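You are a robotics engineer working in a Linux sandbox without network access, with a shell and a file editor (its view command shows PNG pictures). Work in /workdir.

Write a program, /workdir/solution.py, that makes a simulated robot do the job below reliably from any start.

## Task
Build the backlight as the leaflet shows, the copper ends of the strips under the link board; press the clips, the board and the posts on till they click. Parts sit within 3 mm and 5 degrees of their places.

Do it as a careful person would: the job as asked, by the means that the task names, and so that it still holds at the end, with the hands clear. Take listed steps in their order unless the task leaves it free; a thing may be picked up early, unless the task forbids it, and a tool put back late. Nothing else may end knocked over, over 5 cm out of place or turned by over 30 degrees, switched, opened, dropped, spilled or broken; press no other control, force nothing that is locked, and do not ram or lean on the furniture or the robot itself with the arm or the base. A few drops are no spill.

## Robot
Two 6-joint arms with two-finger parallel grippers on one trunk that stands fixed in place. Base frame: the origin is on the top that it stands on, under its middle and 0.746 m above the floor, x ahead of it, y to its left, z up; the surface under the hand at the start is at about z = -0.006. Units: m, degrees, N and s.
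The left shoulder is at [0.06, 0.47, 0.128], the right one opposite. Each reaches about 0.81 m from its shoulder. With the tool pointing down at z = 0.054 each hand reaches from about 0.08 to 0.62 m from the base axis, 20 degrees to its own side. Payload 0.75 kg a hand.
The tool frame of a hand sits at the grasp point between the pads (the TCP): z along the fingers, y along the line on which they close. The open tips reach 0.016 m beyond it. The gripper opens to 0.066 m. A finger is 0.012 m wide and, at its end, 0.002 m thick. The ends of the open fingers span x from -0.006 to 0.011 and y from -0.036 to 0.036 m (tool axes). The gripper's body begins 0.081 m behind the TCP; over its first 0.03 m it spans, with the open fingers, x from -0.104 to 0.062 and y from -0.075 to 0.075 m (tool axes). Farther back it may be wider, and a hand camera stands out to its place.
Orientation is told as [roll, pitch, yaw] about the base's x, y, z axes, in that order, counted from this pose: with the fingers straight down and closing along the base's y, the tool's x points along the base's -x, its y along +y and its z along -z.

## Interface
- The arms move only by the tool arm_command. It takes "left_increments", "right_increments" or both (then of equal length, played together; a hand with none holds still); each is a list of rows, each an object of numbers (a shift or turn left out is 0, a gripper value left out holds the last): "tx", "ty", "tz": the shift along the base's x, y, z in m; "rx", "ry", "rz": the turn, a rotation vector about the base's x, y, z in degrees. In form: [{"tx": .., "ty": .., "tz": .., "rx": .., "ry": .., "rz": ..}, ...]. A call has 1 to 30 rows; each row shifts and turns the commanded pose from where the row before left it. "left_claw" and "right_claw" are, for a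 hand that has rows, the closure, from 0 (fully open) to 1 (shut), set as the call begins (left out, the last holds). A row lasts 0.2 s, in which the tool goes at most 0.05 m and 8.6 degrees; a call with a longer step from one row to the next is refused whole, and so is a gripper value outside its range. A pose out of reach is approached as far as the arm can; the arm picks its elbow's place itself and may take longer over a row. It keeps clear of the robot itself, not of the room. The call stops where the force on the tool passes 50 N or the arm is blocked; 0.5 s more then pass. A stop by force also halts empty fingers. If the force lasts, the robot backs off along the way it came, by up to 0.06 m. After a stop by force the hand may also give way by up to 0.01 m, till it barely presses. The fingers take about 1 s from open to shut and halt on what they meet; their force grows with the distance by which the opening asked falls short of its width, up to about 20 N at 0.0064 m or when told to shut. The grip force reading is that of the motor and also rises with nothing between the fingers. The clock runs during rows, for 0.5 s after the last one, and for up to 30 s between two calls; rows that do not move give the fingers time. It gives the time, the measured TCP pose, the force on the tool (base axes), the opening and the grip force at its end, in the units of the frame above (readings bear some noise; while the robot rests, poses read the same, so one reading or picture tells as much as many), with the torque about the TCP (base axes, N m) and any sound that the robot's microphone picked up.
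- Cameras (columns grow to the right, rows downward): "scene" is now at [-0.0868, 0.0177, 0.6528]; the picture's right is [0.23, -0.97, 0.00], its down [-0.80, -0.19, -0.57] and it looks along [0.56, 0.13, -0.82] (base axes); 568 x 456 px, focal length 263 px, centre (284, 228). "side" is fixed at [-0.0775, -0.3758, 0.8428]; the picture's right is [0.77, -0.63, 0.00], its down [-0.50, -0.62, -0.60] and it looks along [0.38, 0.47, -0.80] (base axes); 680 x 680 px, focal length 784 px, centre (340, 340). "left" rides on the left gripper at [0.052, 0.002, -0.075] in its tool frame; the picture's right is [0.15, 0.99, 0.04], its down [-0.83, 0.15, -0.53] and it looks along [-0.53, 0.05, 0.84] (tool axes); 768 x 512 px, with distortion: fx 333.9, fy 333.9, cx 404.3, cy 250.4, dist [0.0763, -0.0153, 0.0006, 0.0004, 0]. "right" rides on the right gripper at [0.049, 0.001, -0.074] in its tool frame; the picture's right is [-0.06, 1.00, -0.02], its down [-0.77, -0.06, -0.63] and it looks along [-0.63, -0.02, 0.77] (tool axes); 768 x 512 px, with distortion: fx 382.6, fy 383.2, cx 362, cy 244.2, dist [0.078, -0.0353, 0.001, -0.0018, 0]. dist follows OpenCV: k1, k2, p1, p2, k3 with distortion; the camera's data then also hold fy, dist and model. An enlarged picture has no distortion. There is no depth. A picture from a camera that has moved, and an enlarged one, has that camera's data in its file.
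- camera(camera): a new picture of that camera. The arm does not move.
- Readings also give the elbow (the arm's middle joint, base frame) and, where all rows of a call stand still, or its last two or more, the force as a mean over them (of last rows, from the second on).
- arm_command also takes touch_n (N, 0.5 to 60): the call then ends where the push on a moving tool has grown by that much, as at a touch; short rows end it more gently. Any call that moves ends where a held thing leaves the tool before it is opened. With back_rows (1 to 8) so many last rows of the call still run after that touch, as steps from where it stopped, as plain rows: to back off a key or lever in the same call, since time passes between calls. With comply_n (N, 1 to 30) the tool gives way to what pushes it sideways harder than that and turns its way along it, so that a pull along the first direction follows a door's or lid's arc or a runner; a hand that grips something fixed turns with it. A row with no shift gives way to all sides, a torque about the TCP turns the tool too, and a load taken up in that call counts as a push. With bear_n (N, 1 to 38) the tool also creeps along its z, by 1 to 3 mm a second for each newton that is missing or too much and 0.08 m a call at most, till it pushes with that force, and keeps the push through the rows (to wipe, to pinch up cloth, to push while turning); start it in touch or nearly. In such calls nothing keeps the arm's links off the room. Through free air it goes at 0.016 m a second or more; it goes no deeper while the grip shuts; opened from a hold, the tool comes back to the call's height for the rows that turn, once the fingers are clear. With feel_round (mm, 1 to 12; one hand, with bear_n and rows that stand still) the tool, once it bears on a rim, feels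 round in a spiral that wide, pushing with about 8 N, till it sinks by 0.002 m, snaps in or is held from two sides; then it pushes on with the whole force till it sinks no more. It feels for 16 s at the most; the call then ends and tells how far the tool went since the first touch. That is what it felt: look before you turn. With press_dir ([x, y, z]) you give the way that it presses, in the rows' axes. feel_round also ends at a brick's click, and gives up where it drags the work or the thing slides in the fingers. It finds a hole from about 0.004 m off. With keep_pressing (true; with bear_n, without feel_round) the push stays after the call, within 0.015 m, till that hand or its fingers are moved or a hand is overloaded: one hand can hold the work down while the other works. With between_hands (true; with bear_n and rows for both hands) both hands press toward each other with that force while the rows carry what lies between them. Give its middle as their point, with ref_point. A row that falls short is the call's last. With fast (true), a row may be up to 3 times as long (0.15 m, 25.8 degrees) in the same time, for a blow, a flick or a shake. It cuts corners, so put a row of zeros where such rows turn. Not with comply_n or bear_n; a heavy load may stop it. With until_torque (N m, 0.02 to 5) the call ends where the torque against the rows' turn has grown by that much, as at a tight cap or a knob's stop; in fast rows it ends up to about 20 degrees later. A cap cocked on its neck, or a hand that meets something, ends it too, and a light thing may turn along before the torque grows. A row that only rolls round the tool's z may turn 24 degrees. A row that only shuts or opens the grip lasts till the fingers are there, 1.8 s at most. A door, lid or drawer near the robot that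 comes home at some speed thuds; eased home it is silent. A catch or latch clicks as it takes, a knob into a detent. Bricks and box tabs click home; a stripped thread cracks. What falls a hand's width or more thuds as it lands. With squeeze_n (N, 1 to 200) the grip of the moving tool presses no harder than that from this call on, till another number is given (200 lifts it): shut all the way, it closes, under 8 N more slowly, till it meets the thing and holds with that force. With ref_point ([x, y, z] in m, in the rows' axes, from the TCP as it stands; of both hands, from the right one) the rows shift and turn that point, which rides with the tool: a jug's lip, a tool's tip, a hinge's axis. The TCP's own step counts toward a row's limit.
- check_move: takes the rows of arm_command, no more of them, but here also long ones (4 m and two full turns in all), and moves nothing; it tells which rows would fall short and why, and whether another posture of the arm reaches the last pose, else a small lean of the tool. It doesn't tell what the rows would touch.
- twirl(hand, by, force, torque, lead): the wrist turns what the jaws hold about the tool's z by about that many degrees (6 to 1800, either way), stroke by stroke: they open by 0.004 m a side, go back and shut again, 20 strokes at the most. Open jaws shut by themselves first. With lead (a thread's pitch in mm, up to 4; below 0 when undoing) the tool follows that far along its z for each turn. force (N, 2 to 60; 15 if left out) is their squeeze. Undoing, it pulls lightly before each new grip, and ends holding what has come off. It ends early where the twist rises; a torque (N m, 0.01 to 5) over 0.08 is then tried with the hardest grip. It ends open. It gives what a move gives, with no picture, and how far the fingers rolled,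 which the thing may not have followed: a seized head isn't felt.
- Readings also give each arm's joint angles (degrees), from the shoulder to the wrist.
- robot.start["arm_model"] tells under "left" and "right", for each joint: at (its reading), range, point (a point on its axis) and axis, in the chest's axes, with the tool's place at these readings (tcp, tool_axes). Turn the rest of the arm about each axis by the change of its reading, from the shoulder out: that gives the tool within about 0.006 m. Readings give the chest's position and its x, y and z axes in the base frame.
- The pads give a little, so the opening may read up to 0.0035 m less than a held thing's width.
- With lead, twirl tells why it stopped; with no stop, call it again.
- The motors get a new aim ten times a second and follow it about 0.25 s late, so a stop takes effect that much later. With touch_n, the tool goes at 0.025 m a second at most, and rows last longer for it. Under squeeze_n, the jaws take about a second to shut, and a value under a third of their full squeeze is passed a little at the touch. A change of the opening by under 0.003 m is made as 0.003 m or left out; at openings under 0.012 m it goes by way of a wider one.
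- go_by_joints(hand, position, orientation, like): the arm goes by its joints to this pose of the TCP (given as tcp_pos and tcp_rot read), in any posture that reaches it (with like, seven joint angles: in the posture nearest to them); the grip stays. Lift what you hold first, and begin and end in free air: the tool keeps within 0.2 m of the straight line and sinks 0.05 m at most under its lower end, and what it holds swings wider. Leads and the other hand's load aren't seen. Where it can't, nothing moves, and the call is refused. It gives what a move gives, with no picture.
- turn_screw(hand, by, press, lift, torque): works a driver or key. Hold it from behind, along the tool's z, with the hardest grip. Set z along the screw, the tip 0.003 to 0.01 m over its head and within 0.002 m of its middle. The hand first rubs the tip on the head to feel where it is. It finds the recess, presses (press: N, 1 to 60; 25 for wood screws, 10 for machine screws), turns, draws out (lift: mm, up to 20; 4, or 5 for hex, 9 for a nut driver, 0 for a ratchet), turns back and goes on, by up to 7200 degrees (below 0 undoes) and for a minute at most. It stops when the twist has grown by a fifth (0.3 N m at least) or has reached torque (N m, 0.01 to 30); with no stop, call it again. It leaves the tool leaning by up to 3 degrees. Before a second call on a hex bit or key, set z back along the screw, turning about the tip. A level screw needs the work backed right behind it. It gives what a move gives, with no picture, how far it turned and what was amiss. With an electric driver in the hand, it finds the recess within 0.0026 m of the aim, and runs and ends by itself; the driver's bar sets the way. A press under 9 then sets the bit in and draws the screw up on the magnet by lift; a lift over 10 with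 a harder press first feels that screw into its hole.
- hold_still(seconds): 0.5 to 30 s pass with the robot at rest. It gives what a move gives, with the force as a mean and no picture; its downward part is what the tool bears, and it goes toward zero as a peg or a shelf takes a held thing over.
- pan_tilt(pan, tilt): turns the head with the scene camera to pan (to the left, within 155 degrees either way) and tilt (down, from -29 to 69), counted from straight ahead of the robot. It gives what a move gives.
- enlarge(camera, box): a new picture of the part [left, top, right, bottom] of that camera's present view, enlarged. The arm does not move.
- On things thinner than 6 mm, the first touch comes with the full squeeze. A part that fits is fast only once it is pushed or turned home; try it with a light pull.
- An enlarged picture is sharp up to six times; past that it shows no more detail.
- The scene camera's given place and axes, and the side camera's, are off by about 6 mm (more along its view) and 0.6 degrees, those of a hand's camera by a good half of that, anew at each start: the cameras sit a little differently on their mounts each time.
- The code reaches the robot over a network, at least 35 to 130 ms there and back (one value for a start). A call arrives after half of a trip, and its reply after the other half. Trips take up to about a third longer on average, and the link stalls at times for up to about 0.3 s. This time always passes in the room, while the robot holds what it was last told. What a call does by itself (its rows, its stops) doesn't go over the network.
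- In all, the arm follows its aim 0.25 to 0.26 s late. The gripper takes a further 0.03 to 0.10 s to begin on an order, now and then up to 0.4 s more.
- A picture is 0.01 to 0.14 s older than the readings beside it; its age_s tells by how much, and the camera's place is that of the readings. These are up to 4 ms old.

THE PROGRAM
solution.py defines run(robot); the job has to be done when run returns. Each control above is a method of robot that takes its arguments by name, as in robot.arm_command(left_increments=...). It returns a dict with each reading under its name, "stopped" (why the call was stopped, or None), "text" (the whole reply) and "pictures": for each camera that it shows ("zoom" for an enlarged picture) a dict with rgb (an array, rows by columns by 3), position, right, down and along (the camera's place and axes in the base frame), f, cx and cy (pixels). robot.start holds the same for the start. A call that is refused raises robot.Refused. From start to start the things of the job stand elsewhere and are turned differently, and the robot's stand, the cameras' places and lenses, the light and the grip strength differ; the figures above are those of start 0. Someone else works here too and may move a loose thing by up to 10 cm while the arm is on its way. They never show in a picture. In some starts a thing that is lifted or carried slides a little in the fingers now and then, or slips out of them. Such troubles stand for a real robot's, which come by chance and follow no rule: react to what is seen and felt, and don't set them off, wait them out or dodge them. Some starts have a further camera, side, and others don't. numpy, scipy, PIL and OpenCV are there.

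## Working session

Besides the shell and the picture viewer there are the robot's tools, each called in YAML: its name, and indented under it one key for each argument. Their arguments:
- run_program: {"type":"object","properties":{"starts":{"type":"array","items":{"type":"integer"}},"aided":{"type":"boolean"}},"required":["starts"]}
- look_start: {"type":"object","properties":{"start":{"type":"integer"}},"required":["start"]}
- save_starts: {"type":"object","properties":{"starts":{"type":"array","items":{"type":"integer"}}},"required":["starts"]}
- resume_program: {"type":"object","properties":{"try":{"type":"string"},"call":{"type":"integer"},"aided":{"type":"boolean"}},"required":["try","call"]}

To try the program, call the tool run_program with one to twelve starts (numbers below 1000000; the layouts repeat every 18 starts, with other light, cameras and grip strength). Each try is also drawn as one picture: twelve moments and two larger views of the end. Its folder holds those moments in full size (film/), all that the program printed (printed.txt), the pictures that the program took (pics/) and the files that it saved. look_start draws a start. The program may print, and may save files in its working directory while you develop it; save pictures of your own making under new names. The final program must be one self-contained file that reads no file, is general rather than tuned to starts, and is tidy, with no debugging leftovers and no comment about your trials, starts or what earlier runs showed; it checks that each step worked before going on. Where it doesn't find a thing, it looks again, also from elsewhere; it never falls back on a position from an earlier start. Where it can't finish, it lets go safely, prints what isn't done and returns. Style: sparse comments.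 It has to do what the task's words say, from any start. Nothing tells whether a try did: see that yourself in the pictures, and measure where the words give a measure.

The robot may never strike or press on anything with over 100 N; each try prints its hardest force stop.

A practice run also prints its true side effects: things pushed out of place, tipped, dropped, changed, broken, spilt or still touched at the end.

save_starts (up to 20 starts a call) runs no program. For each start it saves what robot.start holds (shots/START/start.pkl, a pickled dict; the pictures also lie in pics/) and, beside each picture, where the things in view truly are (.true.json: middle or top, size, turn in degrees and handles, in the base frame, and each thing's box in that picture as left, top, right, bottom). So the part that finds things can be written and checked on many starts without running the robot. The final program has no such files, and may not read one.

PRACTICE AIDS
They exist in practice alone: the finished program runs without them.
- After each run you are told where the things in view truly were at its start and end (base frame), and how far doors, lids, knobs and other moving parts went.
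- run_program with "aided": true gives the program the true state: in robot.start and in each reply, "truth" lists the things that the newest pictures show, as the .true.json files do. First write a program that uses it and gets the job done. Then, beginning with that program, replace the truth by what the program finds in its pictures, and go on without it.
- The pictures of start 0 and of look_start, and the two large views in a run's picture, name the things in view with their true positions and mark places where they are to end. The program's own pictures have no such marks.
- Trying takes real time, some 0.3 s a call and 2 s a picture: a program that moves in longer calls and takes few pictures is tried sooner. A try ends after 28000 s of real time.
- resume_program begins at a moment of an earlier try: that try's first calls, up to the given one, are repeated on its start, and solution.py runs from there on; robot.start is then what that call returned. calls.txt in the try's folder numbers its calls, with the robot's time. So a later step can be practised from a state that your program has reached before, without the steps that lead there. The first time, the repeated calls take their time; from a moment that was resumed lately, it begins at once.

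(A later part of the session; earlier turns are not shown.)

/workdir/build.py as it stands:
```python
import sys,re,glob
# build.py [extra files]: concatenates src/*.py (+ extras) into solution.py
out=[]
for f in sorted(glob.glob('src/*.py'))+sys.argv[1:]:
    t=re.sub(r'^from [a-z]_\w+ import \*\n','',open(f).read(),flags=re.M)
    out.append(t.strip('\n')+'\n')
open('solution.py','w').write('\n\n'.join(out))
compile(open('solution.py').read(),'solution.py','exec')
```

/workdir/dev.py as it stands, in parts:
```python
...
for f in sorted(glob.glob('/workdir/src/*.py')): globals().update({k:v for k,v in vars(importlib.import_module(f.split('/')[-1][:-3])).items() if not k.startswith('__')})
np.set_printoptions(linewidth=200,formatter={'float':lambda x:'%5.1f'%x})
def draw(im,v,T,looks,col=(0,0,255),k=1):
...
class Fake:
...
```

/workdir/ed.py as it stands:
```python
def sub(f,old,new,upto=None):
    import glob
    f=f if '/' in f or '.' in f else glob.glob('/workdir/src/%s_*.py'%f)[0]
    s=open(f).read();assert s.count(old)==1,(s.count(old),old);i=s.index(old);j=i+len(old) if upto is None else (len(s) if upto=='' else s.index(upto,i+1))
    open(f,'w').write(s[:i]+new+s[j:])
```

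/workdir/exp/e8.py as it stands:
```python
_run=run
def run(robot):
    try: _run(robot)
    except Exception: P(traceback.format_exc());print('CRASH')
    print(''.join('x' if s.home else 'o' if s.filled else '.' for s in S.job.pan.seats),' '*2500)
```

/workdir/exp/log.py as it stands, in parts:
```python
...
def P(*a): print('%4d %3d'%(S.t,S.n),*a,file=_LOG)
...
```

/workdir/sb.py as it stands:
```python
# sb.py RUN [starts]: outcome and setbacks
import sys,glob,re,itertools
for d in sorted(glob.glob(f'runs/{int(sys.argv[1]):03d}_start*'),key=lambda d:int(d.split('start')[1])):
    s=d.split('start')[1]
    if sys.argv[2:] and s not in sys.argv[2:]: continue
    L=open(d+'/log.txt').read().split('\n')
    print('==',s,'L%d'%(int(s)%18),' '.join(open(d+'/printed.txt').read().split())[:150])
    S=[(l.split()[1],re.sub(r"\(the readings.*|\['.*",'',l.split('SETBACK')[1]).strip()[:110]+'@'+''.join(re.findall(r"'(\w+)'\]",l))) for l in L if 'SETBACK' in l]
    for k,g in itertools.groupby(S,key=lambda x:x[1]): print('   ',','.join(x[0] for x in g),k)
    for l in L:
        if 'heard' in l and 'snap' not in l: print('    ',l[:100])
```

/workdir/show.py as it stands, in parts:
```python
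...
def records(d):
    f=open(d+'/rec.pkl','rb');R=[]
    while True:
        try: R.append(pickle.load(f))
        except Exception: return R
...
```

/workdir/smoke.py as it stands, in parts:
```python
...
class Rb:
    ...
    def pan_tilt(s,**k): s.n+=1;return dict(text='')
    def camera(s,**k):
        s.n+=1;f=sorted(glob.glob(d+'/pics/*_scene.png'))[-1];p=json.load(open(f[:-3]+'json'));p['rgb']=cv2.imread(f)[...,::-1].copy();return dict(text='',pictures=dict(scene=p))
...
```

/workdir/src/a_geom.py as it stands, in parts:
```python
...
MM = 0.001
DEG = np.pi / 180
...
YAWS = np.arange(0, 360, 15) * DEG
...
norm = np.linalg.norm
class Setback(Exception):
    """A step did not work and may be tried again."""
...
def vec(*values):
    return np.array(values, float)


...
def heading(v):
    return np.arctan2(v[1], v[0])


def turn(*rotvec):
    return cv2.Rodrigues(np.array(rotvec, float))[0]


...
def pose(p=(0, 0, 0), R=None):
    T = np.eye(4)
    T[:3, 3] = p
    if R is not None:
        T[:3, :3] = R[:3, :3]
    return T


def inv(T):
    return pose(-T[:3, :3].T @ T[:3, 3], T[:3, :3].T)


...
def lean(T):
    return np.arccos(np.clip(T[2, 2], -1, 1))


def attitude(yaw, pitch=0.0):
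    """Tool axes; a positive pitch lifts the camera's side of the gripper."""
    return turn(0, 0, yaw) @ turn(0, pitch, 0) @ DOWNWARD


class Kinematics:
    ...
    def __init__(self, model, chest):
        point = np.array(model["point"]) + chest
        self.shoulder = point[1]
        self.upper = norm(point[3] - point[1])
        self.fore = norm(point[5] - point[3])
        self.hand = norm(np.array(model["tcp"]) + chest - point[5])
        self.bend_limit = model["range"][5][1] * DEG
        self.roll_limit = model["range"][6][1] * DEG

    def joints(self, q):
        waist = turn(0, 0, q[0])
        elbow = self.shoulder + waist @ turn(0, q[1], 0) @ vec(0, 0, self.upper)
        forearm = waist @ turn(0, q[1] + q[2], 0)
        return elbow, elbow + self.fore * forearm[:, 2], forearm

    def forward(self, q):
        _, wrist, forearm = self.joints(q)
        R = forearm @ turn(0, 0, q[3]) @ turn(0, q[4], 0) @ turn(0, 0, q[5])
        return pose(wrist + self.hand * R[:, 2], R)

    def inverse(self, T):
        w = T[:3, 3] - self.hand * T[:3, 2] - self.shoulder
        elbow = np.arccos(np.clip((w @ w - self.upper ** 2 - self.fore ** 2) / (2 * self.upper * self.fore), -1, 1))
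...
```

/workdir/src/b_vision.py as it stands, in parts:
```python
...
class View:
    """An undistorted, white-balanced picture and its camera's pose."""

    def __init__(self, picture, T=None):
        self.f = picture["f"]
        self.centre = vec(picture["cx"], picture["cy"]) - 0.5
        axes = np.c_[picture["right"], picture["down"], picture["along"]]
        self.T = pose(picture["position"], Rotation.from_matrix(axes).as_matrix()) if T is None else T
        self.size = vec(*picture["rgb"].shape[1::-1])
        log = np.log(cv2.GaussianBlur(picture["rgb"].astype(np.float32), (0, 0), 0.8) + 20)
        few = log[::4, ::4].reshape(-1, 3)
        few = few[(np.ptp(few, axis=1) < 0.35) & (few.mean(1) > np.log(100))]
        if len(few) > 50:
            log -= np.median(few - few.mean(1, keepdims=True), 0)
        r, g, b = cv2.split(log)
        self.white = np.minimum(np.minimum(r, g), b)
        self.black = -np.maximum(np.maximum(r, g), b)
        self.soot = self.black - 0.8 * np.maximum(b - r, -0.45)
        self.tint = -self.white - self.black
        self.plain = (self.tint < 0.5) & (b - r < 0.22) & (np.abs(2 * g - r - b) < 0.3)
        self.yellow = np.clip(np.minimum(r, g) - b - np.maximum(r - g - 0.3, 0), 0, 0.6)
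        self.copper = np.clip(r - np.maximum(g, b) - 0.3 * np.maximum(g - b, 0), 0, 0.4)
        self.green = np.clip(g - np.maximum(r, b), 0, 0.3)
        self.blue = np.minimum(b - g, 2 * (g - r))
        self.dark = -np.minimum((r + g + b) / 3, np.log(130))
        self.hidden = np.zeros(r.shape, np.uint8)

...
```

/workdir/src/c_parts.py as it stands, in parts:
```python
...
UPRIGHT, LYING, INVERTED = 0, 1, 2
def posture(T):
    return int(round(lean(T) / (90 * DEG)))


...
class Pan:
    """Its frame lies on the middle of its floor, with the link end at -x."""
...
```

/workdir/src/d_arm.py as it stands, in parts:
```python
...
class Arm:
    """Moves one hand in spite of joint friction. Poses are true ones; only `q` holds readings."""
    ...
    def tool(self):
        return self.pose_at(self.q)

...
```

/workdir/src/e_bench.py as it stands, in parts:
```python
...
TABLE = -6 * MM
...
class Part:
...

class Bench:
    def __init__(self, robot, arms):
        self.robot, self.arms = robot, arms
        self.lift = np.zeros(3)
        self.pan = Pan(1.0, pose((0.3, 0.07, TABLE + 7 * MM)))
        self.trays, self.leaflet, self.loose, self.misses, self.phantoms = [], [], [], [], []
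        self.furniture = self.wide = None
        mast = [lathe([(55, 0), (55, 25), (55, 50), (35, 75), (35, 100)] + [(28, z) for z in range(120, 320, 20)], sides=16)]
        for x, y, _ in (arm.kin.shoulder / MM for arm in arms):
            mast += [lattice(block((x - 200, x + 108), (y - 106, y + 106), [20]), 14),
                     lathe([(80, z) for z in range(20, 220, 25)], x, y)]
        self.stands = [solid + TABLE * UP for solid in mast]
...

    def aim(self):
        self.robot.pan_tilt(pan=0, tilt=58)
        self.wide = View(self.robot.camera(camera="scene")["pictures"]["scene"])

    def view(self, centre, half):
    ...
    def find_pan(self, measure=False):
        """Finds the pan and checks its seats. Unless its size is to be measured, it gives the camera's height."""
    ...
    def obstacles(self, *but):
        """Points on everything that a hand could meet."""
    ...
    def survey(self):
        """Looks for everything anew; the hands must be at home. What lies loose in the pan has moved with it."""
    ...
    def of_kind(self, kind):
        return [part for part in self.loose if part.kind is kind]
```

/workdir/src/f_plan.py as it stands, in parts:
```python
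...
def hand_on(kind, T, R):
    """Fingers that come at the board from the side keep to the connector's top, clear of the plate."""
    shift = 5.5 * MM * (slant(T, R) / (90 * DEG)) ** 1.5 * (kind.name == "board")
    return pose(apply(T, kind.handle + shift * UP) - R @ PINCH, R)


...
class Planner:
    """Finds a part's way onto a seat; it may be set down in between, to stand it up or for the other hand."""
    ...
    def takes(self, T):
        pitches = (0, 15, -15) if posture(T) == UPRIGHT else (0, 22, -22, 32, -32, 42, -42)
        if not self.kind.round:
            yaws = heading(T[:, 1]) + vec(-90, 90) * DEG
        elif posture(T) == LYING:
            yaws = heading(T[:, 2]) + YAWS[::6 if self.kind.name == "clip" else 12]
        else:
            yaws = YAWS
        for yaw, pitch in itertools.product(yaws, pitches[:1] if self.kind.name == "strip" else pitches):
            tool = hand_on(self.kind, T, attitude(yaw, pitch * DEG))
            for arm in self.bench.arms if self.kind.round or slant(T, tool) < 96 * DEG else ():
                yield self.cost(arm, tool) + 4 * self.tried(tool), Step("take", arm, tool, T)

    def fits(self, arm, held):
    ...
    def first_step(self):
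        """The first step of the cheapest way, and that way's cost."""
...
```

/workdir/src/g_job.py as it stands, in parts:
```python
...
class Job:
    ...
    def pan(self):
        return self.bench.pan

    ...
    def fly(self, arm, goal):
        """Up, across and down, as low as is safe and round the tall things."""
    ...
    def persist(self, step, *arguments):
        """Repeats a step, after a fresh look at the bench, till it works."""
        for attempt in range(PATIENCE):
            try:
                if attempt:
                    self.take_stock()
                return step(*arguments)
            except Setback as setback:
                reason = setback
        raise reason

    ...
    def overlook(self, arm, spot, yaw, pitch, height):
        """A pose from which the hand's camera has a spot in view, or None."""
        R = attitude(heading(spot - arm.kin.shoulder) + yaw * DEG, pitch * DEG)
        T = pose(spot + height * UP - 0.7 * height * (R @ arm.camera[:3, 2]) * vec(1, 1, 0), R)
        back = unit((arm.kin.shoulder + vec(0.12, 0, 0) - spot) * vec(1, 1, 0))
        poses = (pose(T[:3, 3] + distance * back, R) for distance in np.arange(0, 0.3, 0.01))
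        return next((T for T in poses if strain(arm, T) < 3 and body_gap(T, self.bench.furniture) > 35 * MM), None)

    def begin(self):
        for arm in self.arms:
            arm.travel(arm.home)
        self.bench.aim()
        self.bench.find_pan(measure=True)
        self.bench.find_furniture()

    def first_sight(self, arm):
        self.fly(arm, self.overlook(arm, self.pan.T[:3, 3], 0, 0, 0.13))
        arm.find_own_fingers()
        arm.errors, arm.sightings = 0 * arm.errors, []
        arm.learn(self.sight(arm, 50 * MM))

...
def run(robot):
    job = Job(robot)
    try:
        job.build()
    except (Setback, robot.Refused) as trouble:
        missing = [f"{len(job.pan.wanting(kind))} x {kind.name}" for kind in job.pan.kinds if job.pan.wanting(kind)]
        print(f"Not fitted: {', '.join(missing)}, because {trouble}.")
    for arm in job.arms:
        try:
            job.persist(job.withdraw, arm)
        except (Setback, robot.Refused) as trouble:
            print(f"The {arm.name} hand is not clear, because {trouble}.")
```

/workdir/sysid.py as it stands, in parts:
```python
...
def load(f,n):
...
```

```bash
cd /workdir && cat > t22.py <<'EOF'
# t22.py: which pan poses leave a seat out of reach (empty bench)
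from dev import *
f=Fake(0,[]);arms=[Arm(f,'left'),Arm(f,'right')];B=Bench(f,arms);B.furniture=np.vstack(B.stands+B.walls)
def best(B,seat):
    k=seat.kind;part=Part(k,pose((0.25,-0.2,TABLE)));P=Planner.__new__(Planner);P.bench,P.part,P.kind=B,part,k;P.seats=[seat]
    P.obstacles,P.all_but_pins=B.obstacles(part),B.obstacles(part,seat)
    c=np.inf
    for arm in arms:
        for pitch in ((0,) if k.name=='strip' else (0,15,-15)):
            for yaw in ((0,) if k.round else (0,np.pi) if k.name=='strip' else (0,)):
                T=np.eye(4);tool=hand_on(k,T,attitude(yaw,pitch*DEG));held=inv(tool)@T
                c=min(c,min((x for x,_ in P.fits(arm,held)),default=np.inf))
    return c
for yaw in (-90,0,180,90,-135):
    print('yaw',yaw,' y:',*['%9d'%y for y in (-80,-30,20,70,120,170,220)])
    for x in (200,250,300,350,390,430):
        row=[]
        for y in (-80,-30,20,70,120,170,220):
            B.pan=Pan(1.05,pose((x*MM,y*MM,TABLE+7*MM),turn(0,0,yaw*DEG)))
            c=[best(B,s) for s in B.pan.seats];w=int(np.argmax(c))
            bad=''.join(s.kind.name[0] for s,v in zip(B.pan.seats,c) if v==np.inf)
            row.append('%9s'%(bad[:9] if bad else '%s%d'%(B.pan.seats[w].kind.name[0],c[w])))
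        print('    x %d '%x,*row,flush=True)
EOF
time python3 t22.py
```

```text
yaw -90  y:       -80       -30        20        70       120       170       220
    x 200         b1        b1        s1        s0        s0        b2        b6
    x 250         c2        s1        s4        c2        s0        s0        c1
    x 300         p3        s4       s11        c2        p2        s0        s0
    x 350         c7       s13         s        s8        c4        c2        s0
    x 390        c14         s         s       s19       c11        c3        c2
    x 430          s         s        ss         s       c20        c9        c2
yaw 0  y:       -80       -30        20        70       120       170       220
    x 200          b         b         b         b        s0        c1        c2
    x 250         c2        p3        c2        c2        s0        s0        c2
    x 300         c4        p6        c3        c5        c2        s0        s0
    x 350        c11       p15        c8       s12        c4        c2        s0
    x 390        c20       p30       c17         s       c11        c3        c2
    x 430        scp        sp        sc        sc       c20        c9        c3
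yaw 180  y:       -80       -30        20        70       120       170       220
    x 200         c1        b2        p4        p4        s0        c1        c3
    x 250         c2        b6        b8        c2        s0        s0        c2
    x 300         b3       b12       b15        b5        c2        s0        c1
    x 350        b11       b25         b       b13        b4        b2        s0
    x 390        b20         b         b       b24       b11        b4        b2
    x 430         sb         b         b       scb       b22       b11        b5
yaw 90  y:       -80       -30        20        70       120       170       220
    x 200         s0        s0        b1        b1        b2        p2        p5
    x 250         c2        s2        p2        c2        b1        s1        c2
    x 300         c3        s8        s6        c4        c2        s0        c1
    x 350         c9       s21       s16        c9        c2        b2        s0
    x 390        c17         s         s       c17        c7        b3        b2
    x 430         sc        ss         s        sc       c14        b9        c2
yaw -135  y:       -80       -30        20        70       120       170       220
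    x 200         s1        c3        c4        c1        s0        s0        c2
    x 250         b6        p3        c2        s1        s0        s0        s1
    x 300        b13        b3        s5        s6        c1        s0        s0
    x 350        b25       b14       s13       s16        s4        s0        s0
    x 390          b         b       s26         s       s10        c2        s0
    x 430          b         b      sscb         s         s        s8        c2
real	1m29.310s
user	1m28.811s
sys	0m0.168s
```

```bash
cd /workdir && python3 - <<'EOF'
import glob,pickle,numpy as np,json
from show import records
for d in sorted(glob.glob('runs/01[1-8]_start*')):
    try: R=[r for r in records(d) if r['what']=='scene']
    except Exception as e: continue
    s=int(d.split('start')[1])
    if len(R)<4: continue
    P=[(r['n'],r['pan'][:2,3]*1000,np.degrees(np.arctan2(r['pan'][1,0],r['pan'][0,0]))) for r in R[1:]]
    for a,b in zip(P,P[1:]):
        if np.linalg.norm(a[1]-b[1])>15: print(d[5:],'L',s%18,b[0],a[1].round(),'->',b[1].round(),round(a[2]),round(b[2]))
EOF
```

```text
012_start28 L 10 14 [353.0 159.0] -> [282.0 159.0] -85 -86
013_start41 L 5 744 [258.0  34.0] -> [239.0  92.0] -94 -92
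014_start45 L 9 543 [349.0 130.0] -> [337.0 165.0] -81 -82
014_start45 L 9 586 [341.0 170.0] -> [348.0 130.0] -82 -82
017_start54 L 0 230 [279.0 108.0] -> [283.0 130.0] -154 -147
017_start57 L 3 14 [326.0  99.0] -> [255.0  87.0] -95 -95
018_start64 L 10 14 [354.0 159.0] -> [266.0 174.0] -84 -85
```

```bash
cd /workdir && python3 - <<'EOF'
import glob,re,numpy as np
for d in sorted(glob.glob('runs/01[348]_start*')):
    out=[];step=None;first=True
    for l in open(d+'/log.txt'):
        w=l.split()
        if len(w)<3: continue
        if w[2]=='STEP': step=(w[3],w[5]);first=True
        if w[2]=='hold' and step and step[1]=='fit' and first:
            first=False
            v=[float(x) for x in re.findall(r'-?\d+\.\d+',l.split('hold')[1])]
            if np.linalg.norm(v[:3])>1.5 or np.linalg.norm(v[3:6])>4: out.append('%s%s:%.1fmm/%.0fd'%(step[0][0],w[1],np.linalg.norm(v[:3]),np.linalg.norm(v[3:6])))
    if out: print(d[5:],'L%d'%(int(d.split('start')[1])%18),*out)
EOF
```

```text
013_start30 L12 p1117:3.2mm/1d
013_start31 L13 c302:2.0mm/1d
013_start32 L14 c410:1.5mm/0d
013_start35 L17 b367:1.8mm/0d
013_start37 L1 s121:2.1mm/0d
013_start39 L3 c221:1.9mm/1d
013_start44 L8 b470:2.8mm/1d
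013_start46 L10 c142:1.8mm/1d
014_start36 L0 s132:1.7mm/1d
014_start59 L5 b523:1.7mm/2d
018_start66 L12 c325:2.1mm/2d
018_start67 L13 s101:2.5mm/0d
```

```bash
cd /workdir && cat > /tmp/p.py <<'EOF'
from ed import sub
sub('a','''        self.bend_limit = model["range"][5][1] * DEG
        self.roll_limit = model["range"][6][1] * DEG

    def joints(self, q):
        waist = turn(0, 0, q[0])
        elbow = self.shoulder + waist @ turn(0, q[1], 0) @ vec(0, 0, self.upper)
        forearm = waist @ turn(0, q[1] + q[2], 0)
        return elbow, elbow + self.fore * forearm[:, 2], forearm

    def forward(self, q):
        _, wrist, forearm = self.joints(q)
        R = forearm @ turn(0, 0, q[3]) @ turn(0, q[4], 0) @ turn(0, 0, q[5])
        return pose(wrist + self.hand * R[:, 2], R)
''','''
    def forward(self, q):
        upper = turn(0, 0, q[0]) @ turn(0, q[1], 0)
        fore = upper @ turn(0, q[2], 0)
        R = fore @ turn(0, 0, q[3]) @ turn(0, q[4], 0) @ turn(0, 0, q[5])
        return pose(self.shoulder + self.upper * upper[:, 2] + self.fore * fore[:, 2] + self.hand * R[:, 2], R)
''')
sub('b','def __init__(self, picture, T=None):','def __init__(self, picture):')
sub('b','Rotation.from_matrix(axes).as_matrix()) if T is None else T','Rotation.from_matrix(axes).as_matrix())')
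sub('e','''    def aim(self):
        self.robot.pan_tilt(pan=0, tilt=58)
        self.wide = View(self.robot.camera(camera="scene")["pictures"]["scene"])
''','''    def face_pan(self):
        """Turns the head till it sees the pan. It then stays so, as all places refer to its camera."""
        for left, down in ((0, 58), (15, 50), (-15, 50), (0, 66)):
            self.robot.pan_tilt(pan=left, tilt=down)
            self.wide = View(self.robot.camera(camera="scene")["pictures"]["scene"])
            with contextlib.suppress(Setback):
                return self.find_pan(measure=True)
        raise Setback("the pan is not to be seen")
''')
sub('e','''class Bench:
    def __init__''','''class Bench:
    """Places are the head camera's, lifted so that the table lies at TABLE. Each arm learns its own offset from them."""

    def __init__''')
sub('g','''        self.bench.aim()
        self.bench.find_pan(measure=True)
''','''        self.bench.face_pan()
''')
sub('f','''        pitches = (0, 15, -15) if posture(T) == UPRIGHT else (0, 22, -22, 32, -32, 42, -42)
        if not self.kind.round:
            yaws = heading(T[:, 1]) + vec(-90, 90) * DEG
        elif posture(T) == LYING:
            yaws = heading(T[:, 2]) + YAWS[::6 if self.kind.name == "clip" else 12]
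        else:
            yaws = YAWS
        for yaw, pitch in itertools.product(yaws, pitches[:1] if self.kind.name == "strip" else pitches):
''','''        pitches = (0, 15, -15, 22, -22) if posture(T) == UPRIGHT else (0, 22, -22, 32, -32, 42, -42)
        if not self.kind.round:
            yaws = heading(T[:, 1]) + vec(-90, 90) * DEG
        elif posture(T) == LYING:
            yaws = heading(T[:, 2]) + YAWS[::6 if self.kind.name == "clip" else 12]
        else:
            yaws, pitches = YAWS, pitches[:3]
        for yaw, pitch in itertools.product(yaws, pitches):
''')
sub('g','''        self.fly(arm, self.overlook(arm, self.pan.T[:3, 3], 0, 0, 0.13))
''','''        T = self.overlook(arm, self.pan.T[:3, 3], 0, 0, 0.13)
        if T is None:
            raise Setback(f"the {arm.name} hand cannot get a view of the pan")
        self.fly(arm, T)
''')
sub('g','''            except Setback as setback:
                reason = setback''','''            except (Setback, self.bench.robot.Refused) as setback:
                reason = setback''')
sub('g','''    except (Setback, robot.Refused) as trouble:
        missing''','''    except Exception as trouble:
        missing''')
sub('g','''        except (Setback, robot.Refused) as trouble:
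            print(f"The {arm.name}''','''        except Exception as trouble:
            print(f"The {arm.name}''')
EOF
python3 -c "exec(open('/tmp/p.py').read())" && grep -n "View(p,\|View(p, \|View(picture(.*),r\[" *.py | head -20; grep -n "joints(" src/*.py exp/log.py exp/e8.py
```

```text
ba2.py:36:                p=picture(d,r['n']);v=View(p,r['cam']);tool=pose(R=turn(np.pi/2,0,0)) if r['where'][-1]=='measure_hold' else r['tool']
insp.py:16:    p=picture(c['d'],c['n']);v=View(p,c['cam']);v.hide(c['tool'],gripper(c['w']),round(0.5*MM*v.resolution(c['tool'][:3,3])));return v,p['rgb'][...,::-1].copy()
show.py:27:                v=View(p,r['cam']);pan=Pan(r['scale'],r['pan'])
show.py:32:                k=[k for k in make_kinds(r['scale']) if k.name==r['kind']][0];v=View(p,r['cam'])
t12.py:8:        r=L[-1];p=picture(d,r['n']);im=p['rgb'][...,::-1].copy();v=View(p,r['cam'])
t13.py:14:            p=picture(d,r['n']);v=View(p,r['cam']);v.hide(r['tool'],gripper(r['w']),round(.5*MM*v.resolution(r['tool'][:3,3])))
t15.py:6:    r=R[-1];p=picture(d,r['n']);v=View(p,r['cam']);sc=r['scale']
t20.py:14:                v=View(picture(d,r['n']),r['cam']);P=Pan(r['scale'],r['pan'])
t20.py:20:            v=View(picture(d,r['n']),r['cam']);v.hide(r['tool'],gripper(r['w']),2);Pan(r['scale'],r['pan']).locate(v,12*DEG,freedom(20,20,20,4,4,4))
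t21.py:7:    p=picture(d,n);v=View(p,r['cam']);k=B.pan.kinds[kind]
t8.py:23:  print(test(View(picture(d,14),r['cam']),r['tool'],r['w'],Pan(r['scale'],r['pan']),.9725))
```

```bash
cd /workdir && python3 - <<'EOF'
s=open('dev.py').read()
s=s.replace("np.set_printoptions","_vi=View.__init__\ndef _v2(self,p,T=None):\n    _vi(self,p)\n    if T is not None: self.T=T\nView.__init__=_v2\nnp.set_printoptions",1)
open('dev.py','w').write(s)
open('exp/lean.py','w').write('''_takes=Planner.takes
def _t(self,T):
    for c,s in _takes(self,T):
        p=abs(np.arcsin(s.tool[2,0]))/DEG
        want=15 if int(self.bench.robot.start['pictures']['scene']['rgb'].astype(int).sum())%3 else 22
        yield c+(12*(abs(p-want)>2) if not self.kind.round and posture(T)==UPRIGHT else 0),s
Planner.takes=_t
''')
EOF
sed -i 's/for pitch in ((0,) if k.name==.strip. else (0,15,-15))/for pitch in ((0,15,-15) if k.round else (0,15,-15,22,-22))/; s/for yaw in (-90,0,180,90,-135)/for yaw in (-90,0,180)/; s/for x in (200,250,300,350,390,430)/for x in (300,350,390,430)/' t22.py && python3 t22.py
cat > t23.py <<'EOF'
# t23.py: start-up and first plans from the run 009 pictures
from dev import *
for s in range(9):
    D=pickle.load(open(f'/workdir/runs/009_start{s}/log.pkl','rb'));P=[e['pic'] for e in D['log'][:5]]
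    r=Fake(s,[P[i] for i in(4,4,1,2,4,3)]);r.pan_tilt=lambda **k:0;r.camera=lambda **k:dict(pictures=dict(scene=P[0]))
    B=Bench(r,[Arm(r,'left'),Arm(r,'right')]);B.face_pan();B.survey();o=[];t0=time.time()
    for k in B.pan.kinds[::2]:
        for p in B.of_kind(k):
            w=k.name[0]+str(posture(p.T))+':'
            for n in range(9):
                c,m=Planner(B,p).first_step()
                if m is None: w+='X';break
                if m.action=='take': w+='%s%d(%d)'%(m.arm.name[0].upper(),c,round(np.arcsin(m.tool[2,0])/DEG));m.arm.load=p;m.arm.held=inv(m.tool)@m.T
                else: m.arm.load=None
                p.T=m.T
                if m.action=='fit': m.seat.filled=True;break
            for a in B.arms: a.load=None
            B.loose.remove(p);o.append(w)
    print(s,'%.0fs'%(time.time()-t0),*o)
EOF
python3 t23.py
```

```text
yaw -90  y:       -80       -30        20        70       120       170       220
    x 300         p3        s3        s3        c2        p2        s0        s0
    x 350         c7        s4        s6        c7        c4        c2        s0
    x 390        c14       c10       s13       c14       c11        c3        c2
    x 430        c27       c20       s27       c28       c20        c9        c2
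yaw 0  y:       -80       -30        20        70       120       170       220
    x 300         c4        p6        c3        c5        c2        s0        s0
    x 350        c11       p15        c8       c12        c4        c2        s0
    x 390        c20       p30       c17       c24       c11        c3        c2
    x 430         cp         p         c         c       c20        c9        c3
yaw 180  y:       -80       -30        20        70       120       170       220
    x 300         b3       b10       b12        b3        c2        s0        c1
    x 350         b7       b18       b22        b9        b3        b2        s0
    x 390        b14         b         b       b16        b7        b3        b2
    x 430        c27         b         b        cb       b15        b7        b3
0 15s s0:L5(0) s0:L1(0) s0:L1(0) b0:R10(0)L4(-15)
1 41s s0:L1(0) s0:L1(0) s0:L1(0) b1:R18(0)R10(32)L0(0)
2 24s s0:L0(0) s0:L2(0) s0:L1(0) b1:R12(32)L0(0)
3 11s s0:L1(0) s0:L1(0) s0:L1(0) b0:R6(15)L0(0)
4 13s s0:L1(0) s0:L1(0) s0:L1(0) b0:R7(0)L0(0)
5 10s s0:L1(0) s0:L0(0) s0:L2(0) b0:R8(0)L0(0)
6 13s s0:L1(0) s0:L1(0) s0:L2(0) b0:R7(-22)L0(0)
7 32s s0:L0(0) s0:L0(0) s0:L0(0) b1:R15(-42)L4(-22)
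8 12s s0:L1(0) s0:L1(0) s0:L1(0) b0:R6(0)L0(0)
```

```bash
cd /workdir && python3 build.py exp/log.py exp/e8.py exp/lean.py && python3 - <<'EOF'
import os,sys,pickle,importlib.util
os.makedirs('/tmp/smoke',exist_ok=True);os.chdir('/tmp/smoke')
D=pickle.load(open('/workdir/runs/009_start3/log.pkl','rb'));P=[e['pic'] for e in D['log']]
class Rb:
    start=pickle.load(open('/workdir/shots/3/start.pkl','rb'));k=0
    class Refused(Exception): pass
    def arm_command(s,**k): return dict(s.start,stopped=None,text='')
    def pan_tilt(s,**k): return dict(text='')
    def camera(s,**k): return dict(text='',pictures=dict(scene=P[0]))
    def enlarge(s,camera,box):
        s.k+=1
        if s.k>12: raise KeyError('end')
        return dict(text='',pictures=dict(zoom=P[4 if s.k!=2 else 1]))
sp=importlib.util.spec_from_file_location('sol','/workdir/solution.py');m=importlib.util.module_from_spec(sp);sp.loader.exec_module(m);m.run(Rb())
print(open('log.txt').read()[-900:])
EOF
```

```text
Not fitted: 3 x strip, 6 x clip, 1 x board, 5 x post, because 'end'.
...............                                                                                                                                                                                                                                                                                                                                                                                                                                                                                                                                                                                                                                                                                                                                                                                                                                                                                                                                                                                                                                                                                                                                                                                                                                                                                                                                                                          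                                                                                                                                                                                                                                                                                                                                                                                                                                                                                                                                                                                                                                                                                                                                                                                                                                                                                                                                                                                                                                                                                                                                                                                                                           
   0   1    TEXT ['']
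   0   2    TEXT ['']
   0   5    marks 13 [0.8 0.3 1.3][-0.1 0.0 0.1]
   0   5    outline begin x 1.00 [0.0 -0.0 -0.2][0.0 -0.1 0.0]
   0   7    TEXT ['']
   0   8    TEXT ['']
   0   9    outline first_sight x 0.24 [-2.2 -1.8 1.0][-0.0 -0.1 0.1]
   0   9 SETBACK the left camera does not show its fingers clearly ['measure_size', 'first_sight']
   0  10    TEXT ['']
   0  11    TEXT ['']
   0  12    TEXT ['']
   0  13    marks 13 [0.8 0.2 1.3][-0.1 0.0 0.1]
   0  13    outline survey x 1.00 [0.0 -0.0 -0.2][0.0 -0.1 0.0]
   0  22    TEXT ['']
   0  23    TEXT ['']
```

run_program:
  starts: [77,79,83,84,86,88,89,90]

```text
start 77: the program ran to its end; ended at 1334 s after 793 calls; force stops 0; side effects: none; picture: runs/019_start77/film.png
truly, at the start (base frame, m): backlight pan middle [0.254, 0.057, 0.008], turned -94.0 degrees; backlight strip middle [0.319, 0.386, 0.014], turned 178.0 degrees; backlight strip middle [0.317, 0.341, 0.014], turned 179.0 degrees; backlight strip middle [0.316, 0.296, 0.014], turned 178.0 degrees; black strip clip middle [0.166, -0.197, 0.007], turned -7.0 degrees; black strip clip middle [0.199, -0.222, 0.007], turned -156.0 degrees; black strip clip middle [0.214, -0.278, 0.007], turned -105.0 degrees; black strip clip middle [0.257, -0.285, 0.007], turned 46.0 degrees; black strip clip middle [0.162, -0.286, 0.007], turned -98.0 degrees; black strip clip middle [0.172, -0.227, 0.007], turned -175.0 degrees; white diffuser post middle [0.19, -0.136, 0.002], turned 103.0 degrees; white diffuser post middle [0.229, -0.171, 0.006], turned 131.0 degrees; white diffuser post middle [0.289, -0.253, 0.013], turned -31.0 degrees; white diffuser post middle [0.395, -0.222, 0.002], turned 67.0 degrees; white diffuser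 post middle [0.291, -0.162, 0.006], turned -100.0 degrees; green link board middle [0.269, -0.327, 0.01], turned 85.0 degrees
truly, at the end (base frame, m): backlight pan middle [0.254, 0.057, 0.008], turned -94.0 degrees; backlight strip middle [0.253, 0.056, 0.013], turned -94.0 degrees; backlight strip middle [0.19, 0.06, 0.013], turned -94.0 degrees; backlight strip middle [0.318, 0.051, 0.013], turned -94.0 degrees; black strip clip middle [0.321, 0.111, 0.018], turned 3.0 degrees; black strip clip middle [0.249, -0.02, 0.018], turned 127.0 degrees; black strip clip middle [0.185, -0.016, 0.018], turned 98.0 degrees; black strip clip middle [0.194, 0.119, 0.018], turned -180.0 degrees; black strip clip middle [0.313, -0.024, 0.018], turned 139.0 degrees; black strip clip middle [0.258, 0.115, 0.018], turned -103.0 degrees; white diffuser post middle [0.223, 0.078, 0.016], turned -19.0 degrees; white diffuser post middle [0.218, 0.001, 0.016], turned -123.0 degrees; white diffuser post middle [0.279, -0.042, 0.016], turned -109.0 degrees; white diffuser post middle [0.289, 0.113, 0.016], turned -1.0 degrees; white diffuser post middle [0.284, 0.036, 0.016], turned -15.0 degrees; green link board middle [0.262, 0.183, 0.022], turned 86.0 degrees

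start 79: the program ran to its end; ended at 1529 s after 898 calls; force stops 0; side effects: none; picture: runs/019_start79/film.png
truly, at the start (base frame, m): backlight pan middle [0.311, 0.089, 0.009], turned 176.0 degrees; backlight strip middle [0.332, 0.416, 0.014], turned -11.0 degrees; backlight strip middle [0.342, 0.375, 0.014], turned -10.0 degrees; backlight strip middle [0.314, 0.301, 0.014], turned 173.0 degrees; black strip clip middle [0.355, -0.185, 0.007], turned 138.0 degrees; black strip clip middle [0.264, -0.208, 0.007], turned -49.0 degrees; black strip clip middle [0.294, -0.092, 0.003], turned 29.0 degrees; black strip clip middle [0.26, -0.095, 0.003], turned -65.0 degrees; black strip clip middle [0.361, -0.127, 0.007], turned -41.0 degrees; black strip clip middle [0.319, -0.25, 0.007], turned 52.0 degrees; white diffuser post middle [0.356, -0.24, 0.006], turned -54.0 degrees; white diffuser post middle [0.385, -0.156, 0.014], turned 117.0 degrees; white diffuser post middle [0.265, -0.247, 0.006], turned -158.0 degrees; white diffuser post middle [0.23, -0.297, 0.002], turned -111.0 degrees; white diffuser post middle [0.411, -0.127, 0.006], turned -31.0 degrees; green link board middle [0.421, -0.251, 0.008], turned 115.0 degrees
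truly, at the end (base frame, m): backlight pan middle [0.311, 0.088, 0.009], turned 176.0 degrees; backlight strip middle [0.309, 0.088, 0.014], turned 176.0 degrees; backlight strip middle [0.305, 0.018, 0.014], turned 176.0 degrees; backlight strip middle [0.314, 0.158, 0.014], turned 176.0 degrees; black strip clip middle [0.374, 0.084, 0.019], turned 150.0 degrees; black strip clip middle [0.37, 0.014, 0.019], turned -140.0 degrees; black strip clip middle [0.222, 0.024, 0.019], turned -126.0 degrees; black strip clip middle [0.379, 0.154, 0.019], turned -111.0 degrees; black strip clip middle [0.227, 0.093, 0.019], turned 40.0 degrees; black strip clip middle [0.231, 0.163, 0.019], turned -176.0 degrees; white diffuser post middle [0.25, 0.127, 0.017], turned -55.0 degrees; white diffuser post middle [0.203, 0.06, 0.017], turned -153.0 degrees; white diffuser post middle [0.372, 0.049, 0.017], turned 91.0 degrees; white diffuser post middle [0.288, 0.054, 0.017], turned 33.0 degrees; white diffuser post middle [0.334, 0.122, 0.017], turned -67.0 degrees; green link board middle [0.448, 0.079, 0.023], turned -3.0 degrees

start 83: the program ran to its end; ended at 1207 s after 702 calls; force stops 0; side effects: none; picture: runs/019_start83/film.png
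truly, at the start (base frame, m): backlight pan middle [0.287, 0.001, 0.005], turned -89.0 degrees; backlight strip middle [0.324, 0.353, 0.011], turned 178.0 degrees; backlight strip middle [0.344, 0.288, 0.011], turned 175.0 degrees; backlight strip middle [0.333, 0.25, 0.011], turned 175.0 degrees; black strip clip middle [0.165, -0.318, 0.004], turned 2.0 degrees; black strip clip middle [0.201, -0.207, 0.004], turned -67.0 degrees; black strip clip middle [0.189, -0.195, 0.004], turned -172.0 degrees; black strip clip middle [0.289, -0.21, 0.004], turned 165.0 degrees; black strip clip middle [0.2, -0.236, 0.004], turned -43.0 degrees; black strip clip middle [0.222, -0.267, 0.004], turned -107.0 degrees; white diffuser post middle [0.265, -0.228, 0.004], turned 67.0 degrees; white diffuser post middle [0.3, -0.286, 0.011], turned -2.0 degrees; white diffuser post middle [0.231, -0.202, 0.004], turned -93.0 degrees; white diffuser post middle [0.398, -0.263, 0.004], turned 75.0 degrees; white diffuser post middle [0.228, -0.409, 0.0], turned 160.0 degrees; green link board middle [0.287, -0.339, 0.008], turned -92.0 degrees
truly, at the end (base frame, m): backlight pan middle [0.286, 0.0, 0.005], turned -89.0 degrees; backlight strip middle [0.35, -0.002, 0.011], turned -89.0 degrees; backlight strip middle [0.286, -0.002, 0.011], turned -89.0 degrees; backlight strip middle [0.222, -0.003, 0.011], turned -89.0 degrees; black strip clip middle [0.351, -0.077, 0.015], turned -86.0 degrees; black strip clip middle [0.349, 0.058, 0.015], turned 23.0 degrees; black strip clip middle [0.285, 0.058, 0.015], turned 175.0 degrees; black strip clip middle [0.222, 0.057, 0.015], turned -42.0 degrees; black strip clip middle [0.287, -0.078, 0.015], turned -174.0 degrees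; black strip clip middle [0.223, -0.078, 0.015], turned 89.0 degrees; white diffuser post middle [0.319, -0.096, 0.013], turned 133.0 degrees; white diffuser post middle [0.254, 0.019, 0.013], turned 178.0 degrees; white diffuser post middle [0.318, -0.019, 0.013], turned -10.0 degrees; white diffuser post middle [0.317, 0.058, 0.013], turned -166.0 degrees; white diffuser post middle [0.255, -0.059, 0.013], turned 39.0 degrees; green link board middle [0.284, 0.125, 0.019], turned -89.0 degrees

start 84: the program ran to its end; ended at 1556 s after 912 calls; force stops 0; side effects: none; picture: runs/019_start84/film.png
truly, at the start (base frame, m): backlight pan middle [0.355, 0.043, 0.005], turned -86.0 degrees; backlight strip middle [0.333, 0.37, 0.009], turned -179.0 degrees; backlight strip middle [0.343, 0.313, 0.009], turned 179.0 degrees; backlight strip middle [0.312, 0.272, 0.009], turned -176.0 degrees; black strip clip middle [0.36, -0.201, 0.003], turned 58.0 degrees; black strip clip middle [0.312, -0.203, 0.003], turned 48.0 degrees; black strip clip middle [0.43, -0.334, 0.003], turned -109.0 degrees; black strip clip middle [0.338, -0.294, 0.003], turned -29.0 degrees; black strip clip middle [0.411, -0.307, 0.003], turned 154.0 degrees; black strip clip middle [0.36, -0.381, 0.003], turned 123.0 degrees; white diffuser post middle [0.344, -0.342, 0.003], turned 147.0 degrees; white diffuser post middle [0.425, -0.395, 0.003], turned -56.0 degrees; white diffuser post middle [0.429, -0.272, 0.01], turned -50.0 degrees; white diffuser post middle [0.393, -0.224, 0.003], turned -151.0 degrees; white diffuser post middle [0.516, -0.166, -0.001], turned -34.0 degrees; green link board middle [0.48, -0.297, 0.007], turned -171.0 degrees
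truly, at the end (base frame, m): backlight pan middle [0.358, 0.04, 0.005], turned -88.0 degrees; backlight strip middle [0.422, 0.041, 0.01], turned -87.0 degrees; backlight strip middle [0.358, 0.038, 0.01], turned -88.0 degrees; backlight strip middle [0.294, 0.036, 0.01], turned -87.0 degrees; black strip clip middle [0.42, 0.101, 0.014], turned 104.0 degrees; black strip clip middle [0.426, -0.035, 0.014], turned -57.0 degrees; black strip clip middle [0.362, -0.037, 0.014], turned 167.0 degrees; black strip clip middle [0.298, -0.04, 0.014], turned -179.0 degrees; black strip clip middle [0.356, 0.098, 0.014], turned -117.0 degrees; black strip clip middle [0.292, 0.096, 0.014], turned -83.0 degrees; white diffuser post middle [0.388, 0.1, 0.013], turned 7.0 degrees; white diffuser post middle [0.329, -0.019, 0.013], turned 66.0 degrees; white diffuser post middle [0.394, -0.055, 0.013], turned -137.0 degrees; white diffuser post middle [0.325, 0.058, 0.013], turned -171.0 degrees; white diffuser post middle [0.391, 0.022, 0.013], turned -121.0 degrees; green link board middle [0.353, 0.166, 0.018], turned -87.0 degrees

start 86: the program ran to its end; ended at 1649 s after 1036 calls; force stops 0; side effects: none; picture: runs/019_start86/film.png
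truly, at the start (base frame, m): backlight pan middle [0.295, 0.094, 0.006], turned -6.0 degrees; backlight strip middle [0.361, 0.408, 0.01], turned 178.0 degrees; backlight strip middle [0.348, 0.375, 0.01], turned 177.0 degrees; backlight strip middle [0.354, 0.321, 0.01], turned 171.0 degrees; black strip clip middle [0.265, -0.128, 0.004], turned -73.0 degrees; black strip clip middle [0.236, -0.183, 0.004], turned 96.0 degrees; black strip clip middle [0.235, -0.232, 0.004], turned -60.0 degrees; black strip clip middle [0.311, -0.225, 0.004], turned -154.0 degrees; black strip clip middle [0.209, -0.268, 0.004], turned 169.0 degrees; black strip clip middle [0.291, -0.247, 0.004], turned -13.0 degrees; white diffuser post middle [0.312, -0.146, 0.003], turned -178.0 degrees; white diffuser post middle [0.273, -0.185, 0.003], turned -107.0 degrees; white diffuser post middle [0.252, -0.102, -0.001], turned -102.0 degrees; white diffuser post middle [0.359, -0.332, -0.001], turned -102.0 degrees; white diffuser post middle [0.311, -0.323, -0.001], turned -70.0 degrees; green link board middle [0.322, -0.275, 0.008], turned 100.0 degrees
truly, at the end (base frame, m): backlight pan middle [0.295, 0.094, 0.006], turned -6.0 degrees; backlight strip middle [0.289, 0.023, 0.012], turned -6.0 degrees; backlight strip middle [0.297, 0.094, 0.012], turned -6.0 degrees; backlight strip middle [0.305, 0.165, 0.012], turned -7.0 degrees; black strip clip middle [0.23, 0.101, 0.016], turned -62.0 degrees; black strip clip middle [0.238, 0.172, 0.016], turned 122.0 degrees; black strip clip middle [0.381, 0.084, 0.016], turned -124.0 degrees; black strip clip middle [0.373, 0.013, 0.016], turned 111.0 degrees; black strip clip middle [0.222, 0.03, 0.016], turned 30.0 degrees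; black strip clip middle [0.389, 0.155, 0.016], turned 42.0 degrees; white diffuser post middle [0.406, 0.117, 0.015], turned -15.0 degrees; white diffuser post middle [0.234, 0.137, 0.015], turned -14.0 degrees; white diffuser post middle [0.269, 0.061, 0.015], turned 47.0 degrees; white diffuser post middle [0.355, 0.051, 0.015], turned -165.0 degrees; white diffuser post middle [0.32, 0.127, 0.015], turned -177.0 degrees; green link board middle [0.155, 0.11, 0.021], turned -6.0 degrees

start 88: the program ran to its end; ended at 1332 s after 785 calls; force stops 0; side effects: none; picture: runs/019_start88/film.png
truly, at the start (base frame, m): backlight pan middle [0.315, 0.056, 0.01], turned -92.0 degrees; backlight strip middle [0.34, 0.386, 0.014], turned -179.0 degrees; backlight strip middle [0.325, 0.349, 0.014], turned 180.0 degrees; backlight strip middle [0.35, 0.281, 0.014], turned -174.0 degrees; black strip clip middle [0.206, -0.15, 0.004], turned 18.0 degrees; black strip clip middle [0.206, -0.268, 0.008], turned 55.0 degrees; black strip clip middle [0.2, -0.32, 0.008], turned -96.0 degrees; black strip clip middle [0.254, -0.292, 0.008], turned 18.0 degrees; black strip clip middle [0.25, -0.188, 0.008], turned 77.0 degrees; black strip clip middle [0.267, -0.243, 0.008], turned -132.0 degrees; white diffuser post middle [0.333, -0.187, 0.007], turned -130.0 degrees; white diffuser post middle [0.325, -0.154, 0.003], turned 72.0 degrees; white diffuser post middle [0.309, -0.247, 0.007], turned 171.0 degrees; white diffuser post middle [0.361, -0.204, 0.007], turned 9.0 degrees; white diffuser post middle [0.461, -0.17, 0.004], turned -16.0 degrees; green link board middle [0.304, -0.339, 0.012], turned 89.0 degrees
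truly, at the end (base frame, m): backlight pan middle [0.313, 0.056, 0.01], turned -92.0 degrees; backlight strip middle [0.382, 0.051, 0.015], turned -92.0 degrees; backlight strip middle [0.313, 0.054, 0.015], turned -92.0 degrees; backlight strip middle [0.244, 0.056, 0.015], turned -93.0 degrees; black strip clip middle [0.246, 0.121, 0.02], turned 107.0 degrees; black strip clip middle [0.24, -0.025, 0.02], turned -98.0 degrees; black strip clip middle [0.316, 0.119, 0.02], turned -12.0 degrees; black strip clip middle [0.309, -0.028, 0.02], turned -109.0 degrees; black strip clip middle [0.385, 0.116, 0.02], turned 33.0 degrees; black strip clip middle [0.379, -0.031, 0.02], turned 135.0 degrees; white diffuser post middle [0.35, 0.117, 0.018], turned -172.0 degrees; white diffuser post middle [0.279, 0.078, 0.018], turned -76.0 degrees; white diffuser post middle [0.276, -0.006, 0.018], turned 90.0 degrees; white diffuser post middle [0.343, -0.05, 0.018], turned 177.0 degrees; white diffuser post middle [0.347, 0.033, 0.018], turned -103.0 degrees; green link board middle [0.319, 0.192, 0.024], turned 88.0 degrees

start 89: the program ran to its end; ended at 1420 s after 859 calls; force stops 0; side effects: none; picture: runs/019_start89/film.png
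truly, at the start (base frame, m): backlight pan middle [0.281, 0.029, 0.004], turned -93.0 degrees; backlight strip middle [0.305, 0.361, 0.009], turned 176.0 degrees; backlight strip middle [0.313, 0.322, 0.009], turned 177.0 degrees; backlight strip middle [0.323, 0.269, 0.009], turned 178.0 degrees; black strip clip middle [0.278, -0.157, -0.001], turned -145.0 degrees; black strip clip middle [0.187, -0.149, -0.001], turned -9.0 degrees; black strip clip middle [0.202, -0.204, 0.003], turned 106.0 degrees; black strip clip middle [0.24, -0.158, -0.001], turned -54.0 degrees; black strip clip middle [0.229, -0.216, 0.003], turned 124.0 degrees; black strip clip middle [0.171, -0.307, 0.003], turned 26.0 degrees; white diffuser post middle [0.317, -0.221, 0.009], turned 78.0 degrees; white diffuser post middle [0.159, -0.344, 0.003], turned -13.0 degrees; white diffuser post middle [0.286, -0.291, 0.009], turned 110.0 degrees; white diffuser post middle [0.392, -0.278, 0.002], turned 74.0 degrees; white diffuser post middle [0.327, -0.385, -0.002], turned 51.0 degrees; green link board middle [0.263, -0.351, 0.007], turned 87.0 degrees
truly, at the end (base frame, m): backlight pan middle [0.28, 0.028, 0.004], turned -93.0 degrees; backlight strip middle [0.341, 0.023, 0.009], turned -93.0 degrees; backlight strip middle [0.279, 0.027, 0.009], turned -93.0 degrees; backlight strip middle [0.218, 0.03, 0.009], turned -93.0 degrees; black strip clip middle [0.221, 0.088, 0.013], turned -60.0 degrees; black strip clip middle [0.345, 0.081, 0.013], turned -42.0 degrees; black strip clip middle [0.214, -0.043, 0.013], turned -34.0 degrees; black strip clip middle [0.283, 0.084, 0.013], turned 31.0 degrees; black strip clip middle [0.337, -0.05, 0.013], turned 60.0 degrees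; black strip clip middle [0.275, -0.047, 0.013], turned -114.0 degrees; white diffuser post middle [0.305, -0.067, 0.011], turned -3.0 degrees; white diffuser post middle [0.25, 0.049, 0.011], turned -34.0 degrees; white diffuser post middle [0.246, -0.026, 0.011], turned -41.0 degrees; white diffuser post middle [0.314, 0.083, 0.011], turned 179.0 degrees; white diffuser post middle [0.309, 0.008, 0.011], turned 69.0 degrees; green link board middle [0.287, 0.15, 0.017], turned 87.0 degrees

start 90: the program ran to its end; ended at 1369 s after 813 calls; force stops 0; side effects: none; picture: runs/019_start90/film.png
truly, at the start (base frame, m): backlight pan middle [0.283, 0.109, 0.008], turned -154.0 degrees; backlight strip middle [0.348, 0.429, 0.012], turned -176.0 degrees; backlight strip middle [0.346, 0.385, 0.012], turned -173.0 degrees; backlight strip middle [0.367, 0.33, 0.012], turned -163.0 degrees; black strip clip middle [0.255, -0.13, 0.006], turned 130.0 degrees; black strip clip middle [0.273, -0.177, 0.006], turned 80.0 degrees; black strip clip middle [0.218, -0.196, 0.006], turned -140.0 degrees; black strip clip middle [0.33, -0.143, 0.006], turned -161.0 degrees; black strip clip middle [0.301, -0.179, 0.006], turned 114.0 degrees; black strip clip middle [0.319, -0.219, 0.006], turned -1.0 degrees; white diffuser post middle [0.363, -0.164, 0.013], turned 87.0 degrees; white diffuser post middle [0.353, -0.193, 0.013], turned -118.0 degrees; white diffuser post middle [0.344, -0.231, 0.013], turned 166.0 degrees; white diffuser post middle [0.444, -0.235, 0.005], turned -112.0 degrees; white diffuser post middle [0.386, -0.212, 0.005], turned -80.0 degrees; green link board middle [0.304, -0.271, 0.01], turned 73.0 degrees
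truly, at the end (base frame, m): backlight pan middle [0.282, 0.109, 0.008], turned -154.0 degrees; backlight strip middle [0.28, 0.108, 0.013], turned -154.0 degrees; backlight strip middle [0.311, 0.045, 0.013], turned -154.0 degrees; backlight strip middle [0.249, 0.171, 0.013], turned -154.0 degrees; black strip clip middle [0.175, 0.135, 0.018], turned -42.0 degrees; black strip clip middle [0.309, 0.2, 0.018], turned 168.0 degrees; black strip clip middle [0.37, 0.074, 0.018], turned -144.0 degrees; black strip clip middle [0.236, 0.008, 0.018], turned 45.0 degrees; black strip clip middle [0.206, 0.072, 0.018], turned -23.0 degrees; black strip clip middle [0.34, 0.137, 0.018], turned -64.0 degrees; white diffuser post middle [0.202, 0.031, 0.017], turned -66.0 degrees; white diffuser post middle [0.278, 0.068, 0.017], turned 151.0 degrees; white diffuser post middle [0.355, 0.105, 0.017], turned 148.0 degrees; white diffuser post middle [0.286, 0.15, 0.017], turned -103.0 degrees; white diffuser post middle [0.209, 0.112, 0.017], turned -39.0 degrees; green link board middle [0.406, 0.169, 0.023], turned -154.0 degrees
```

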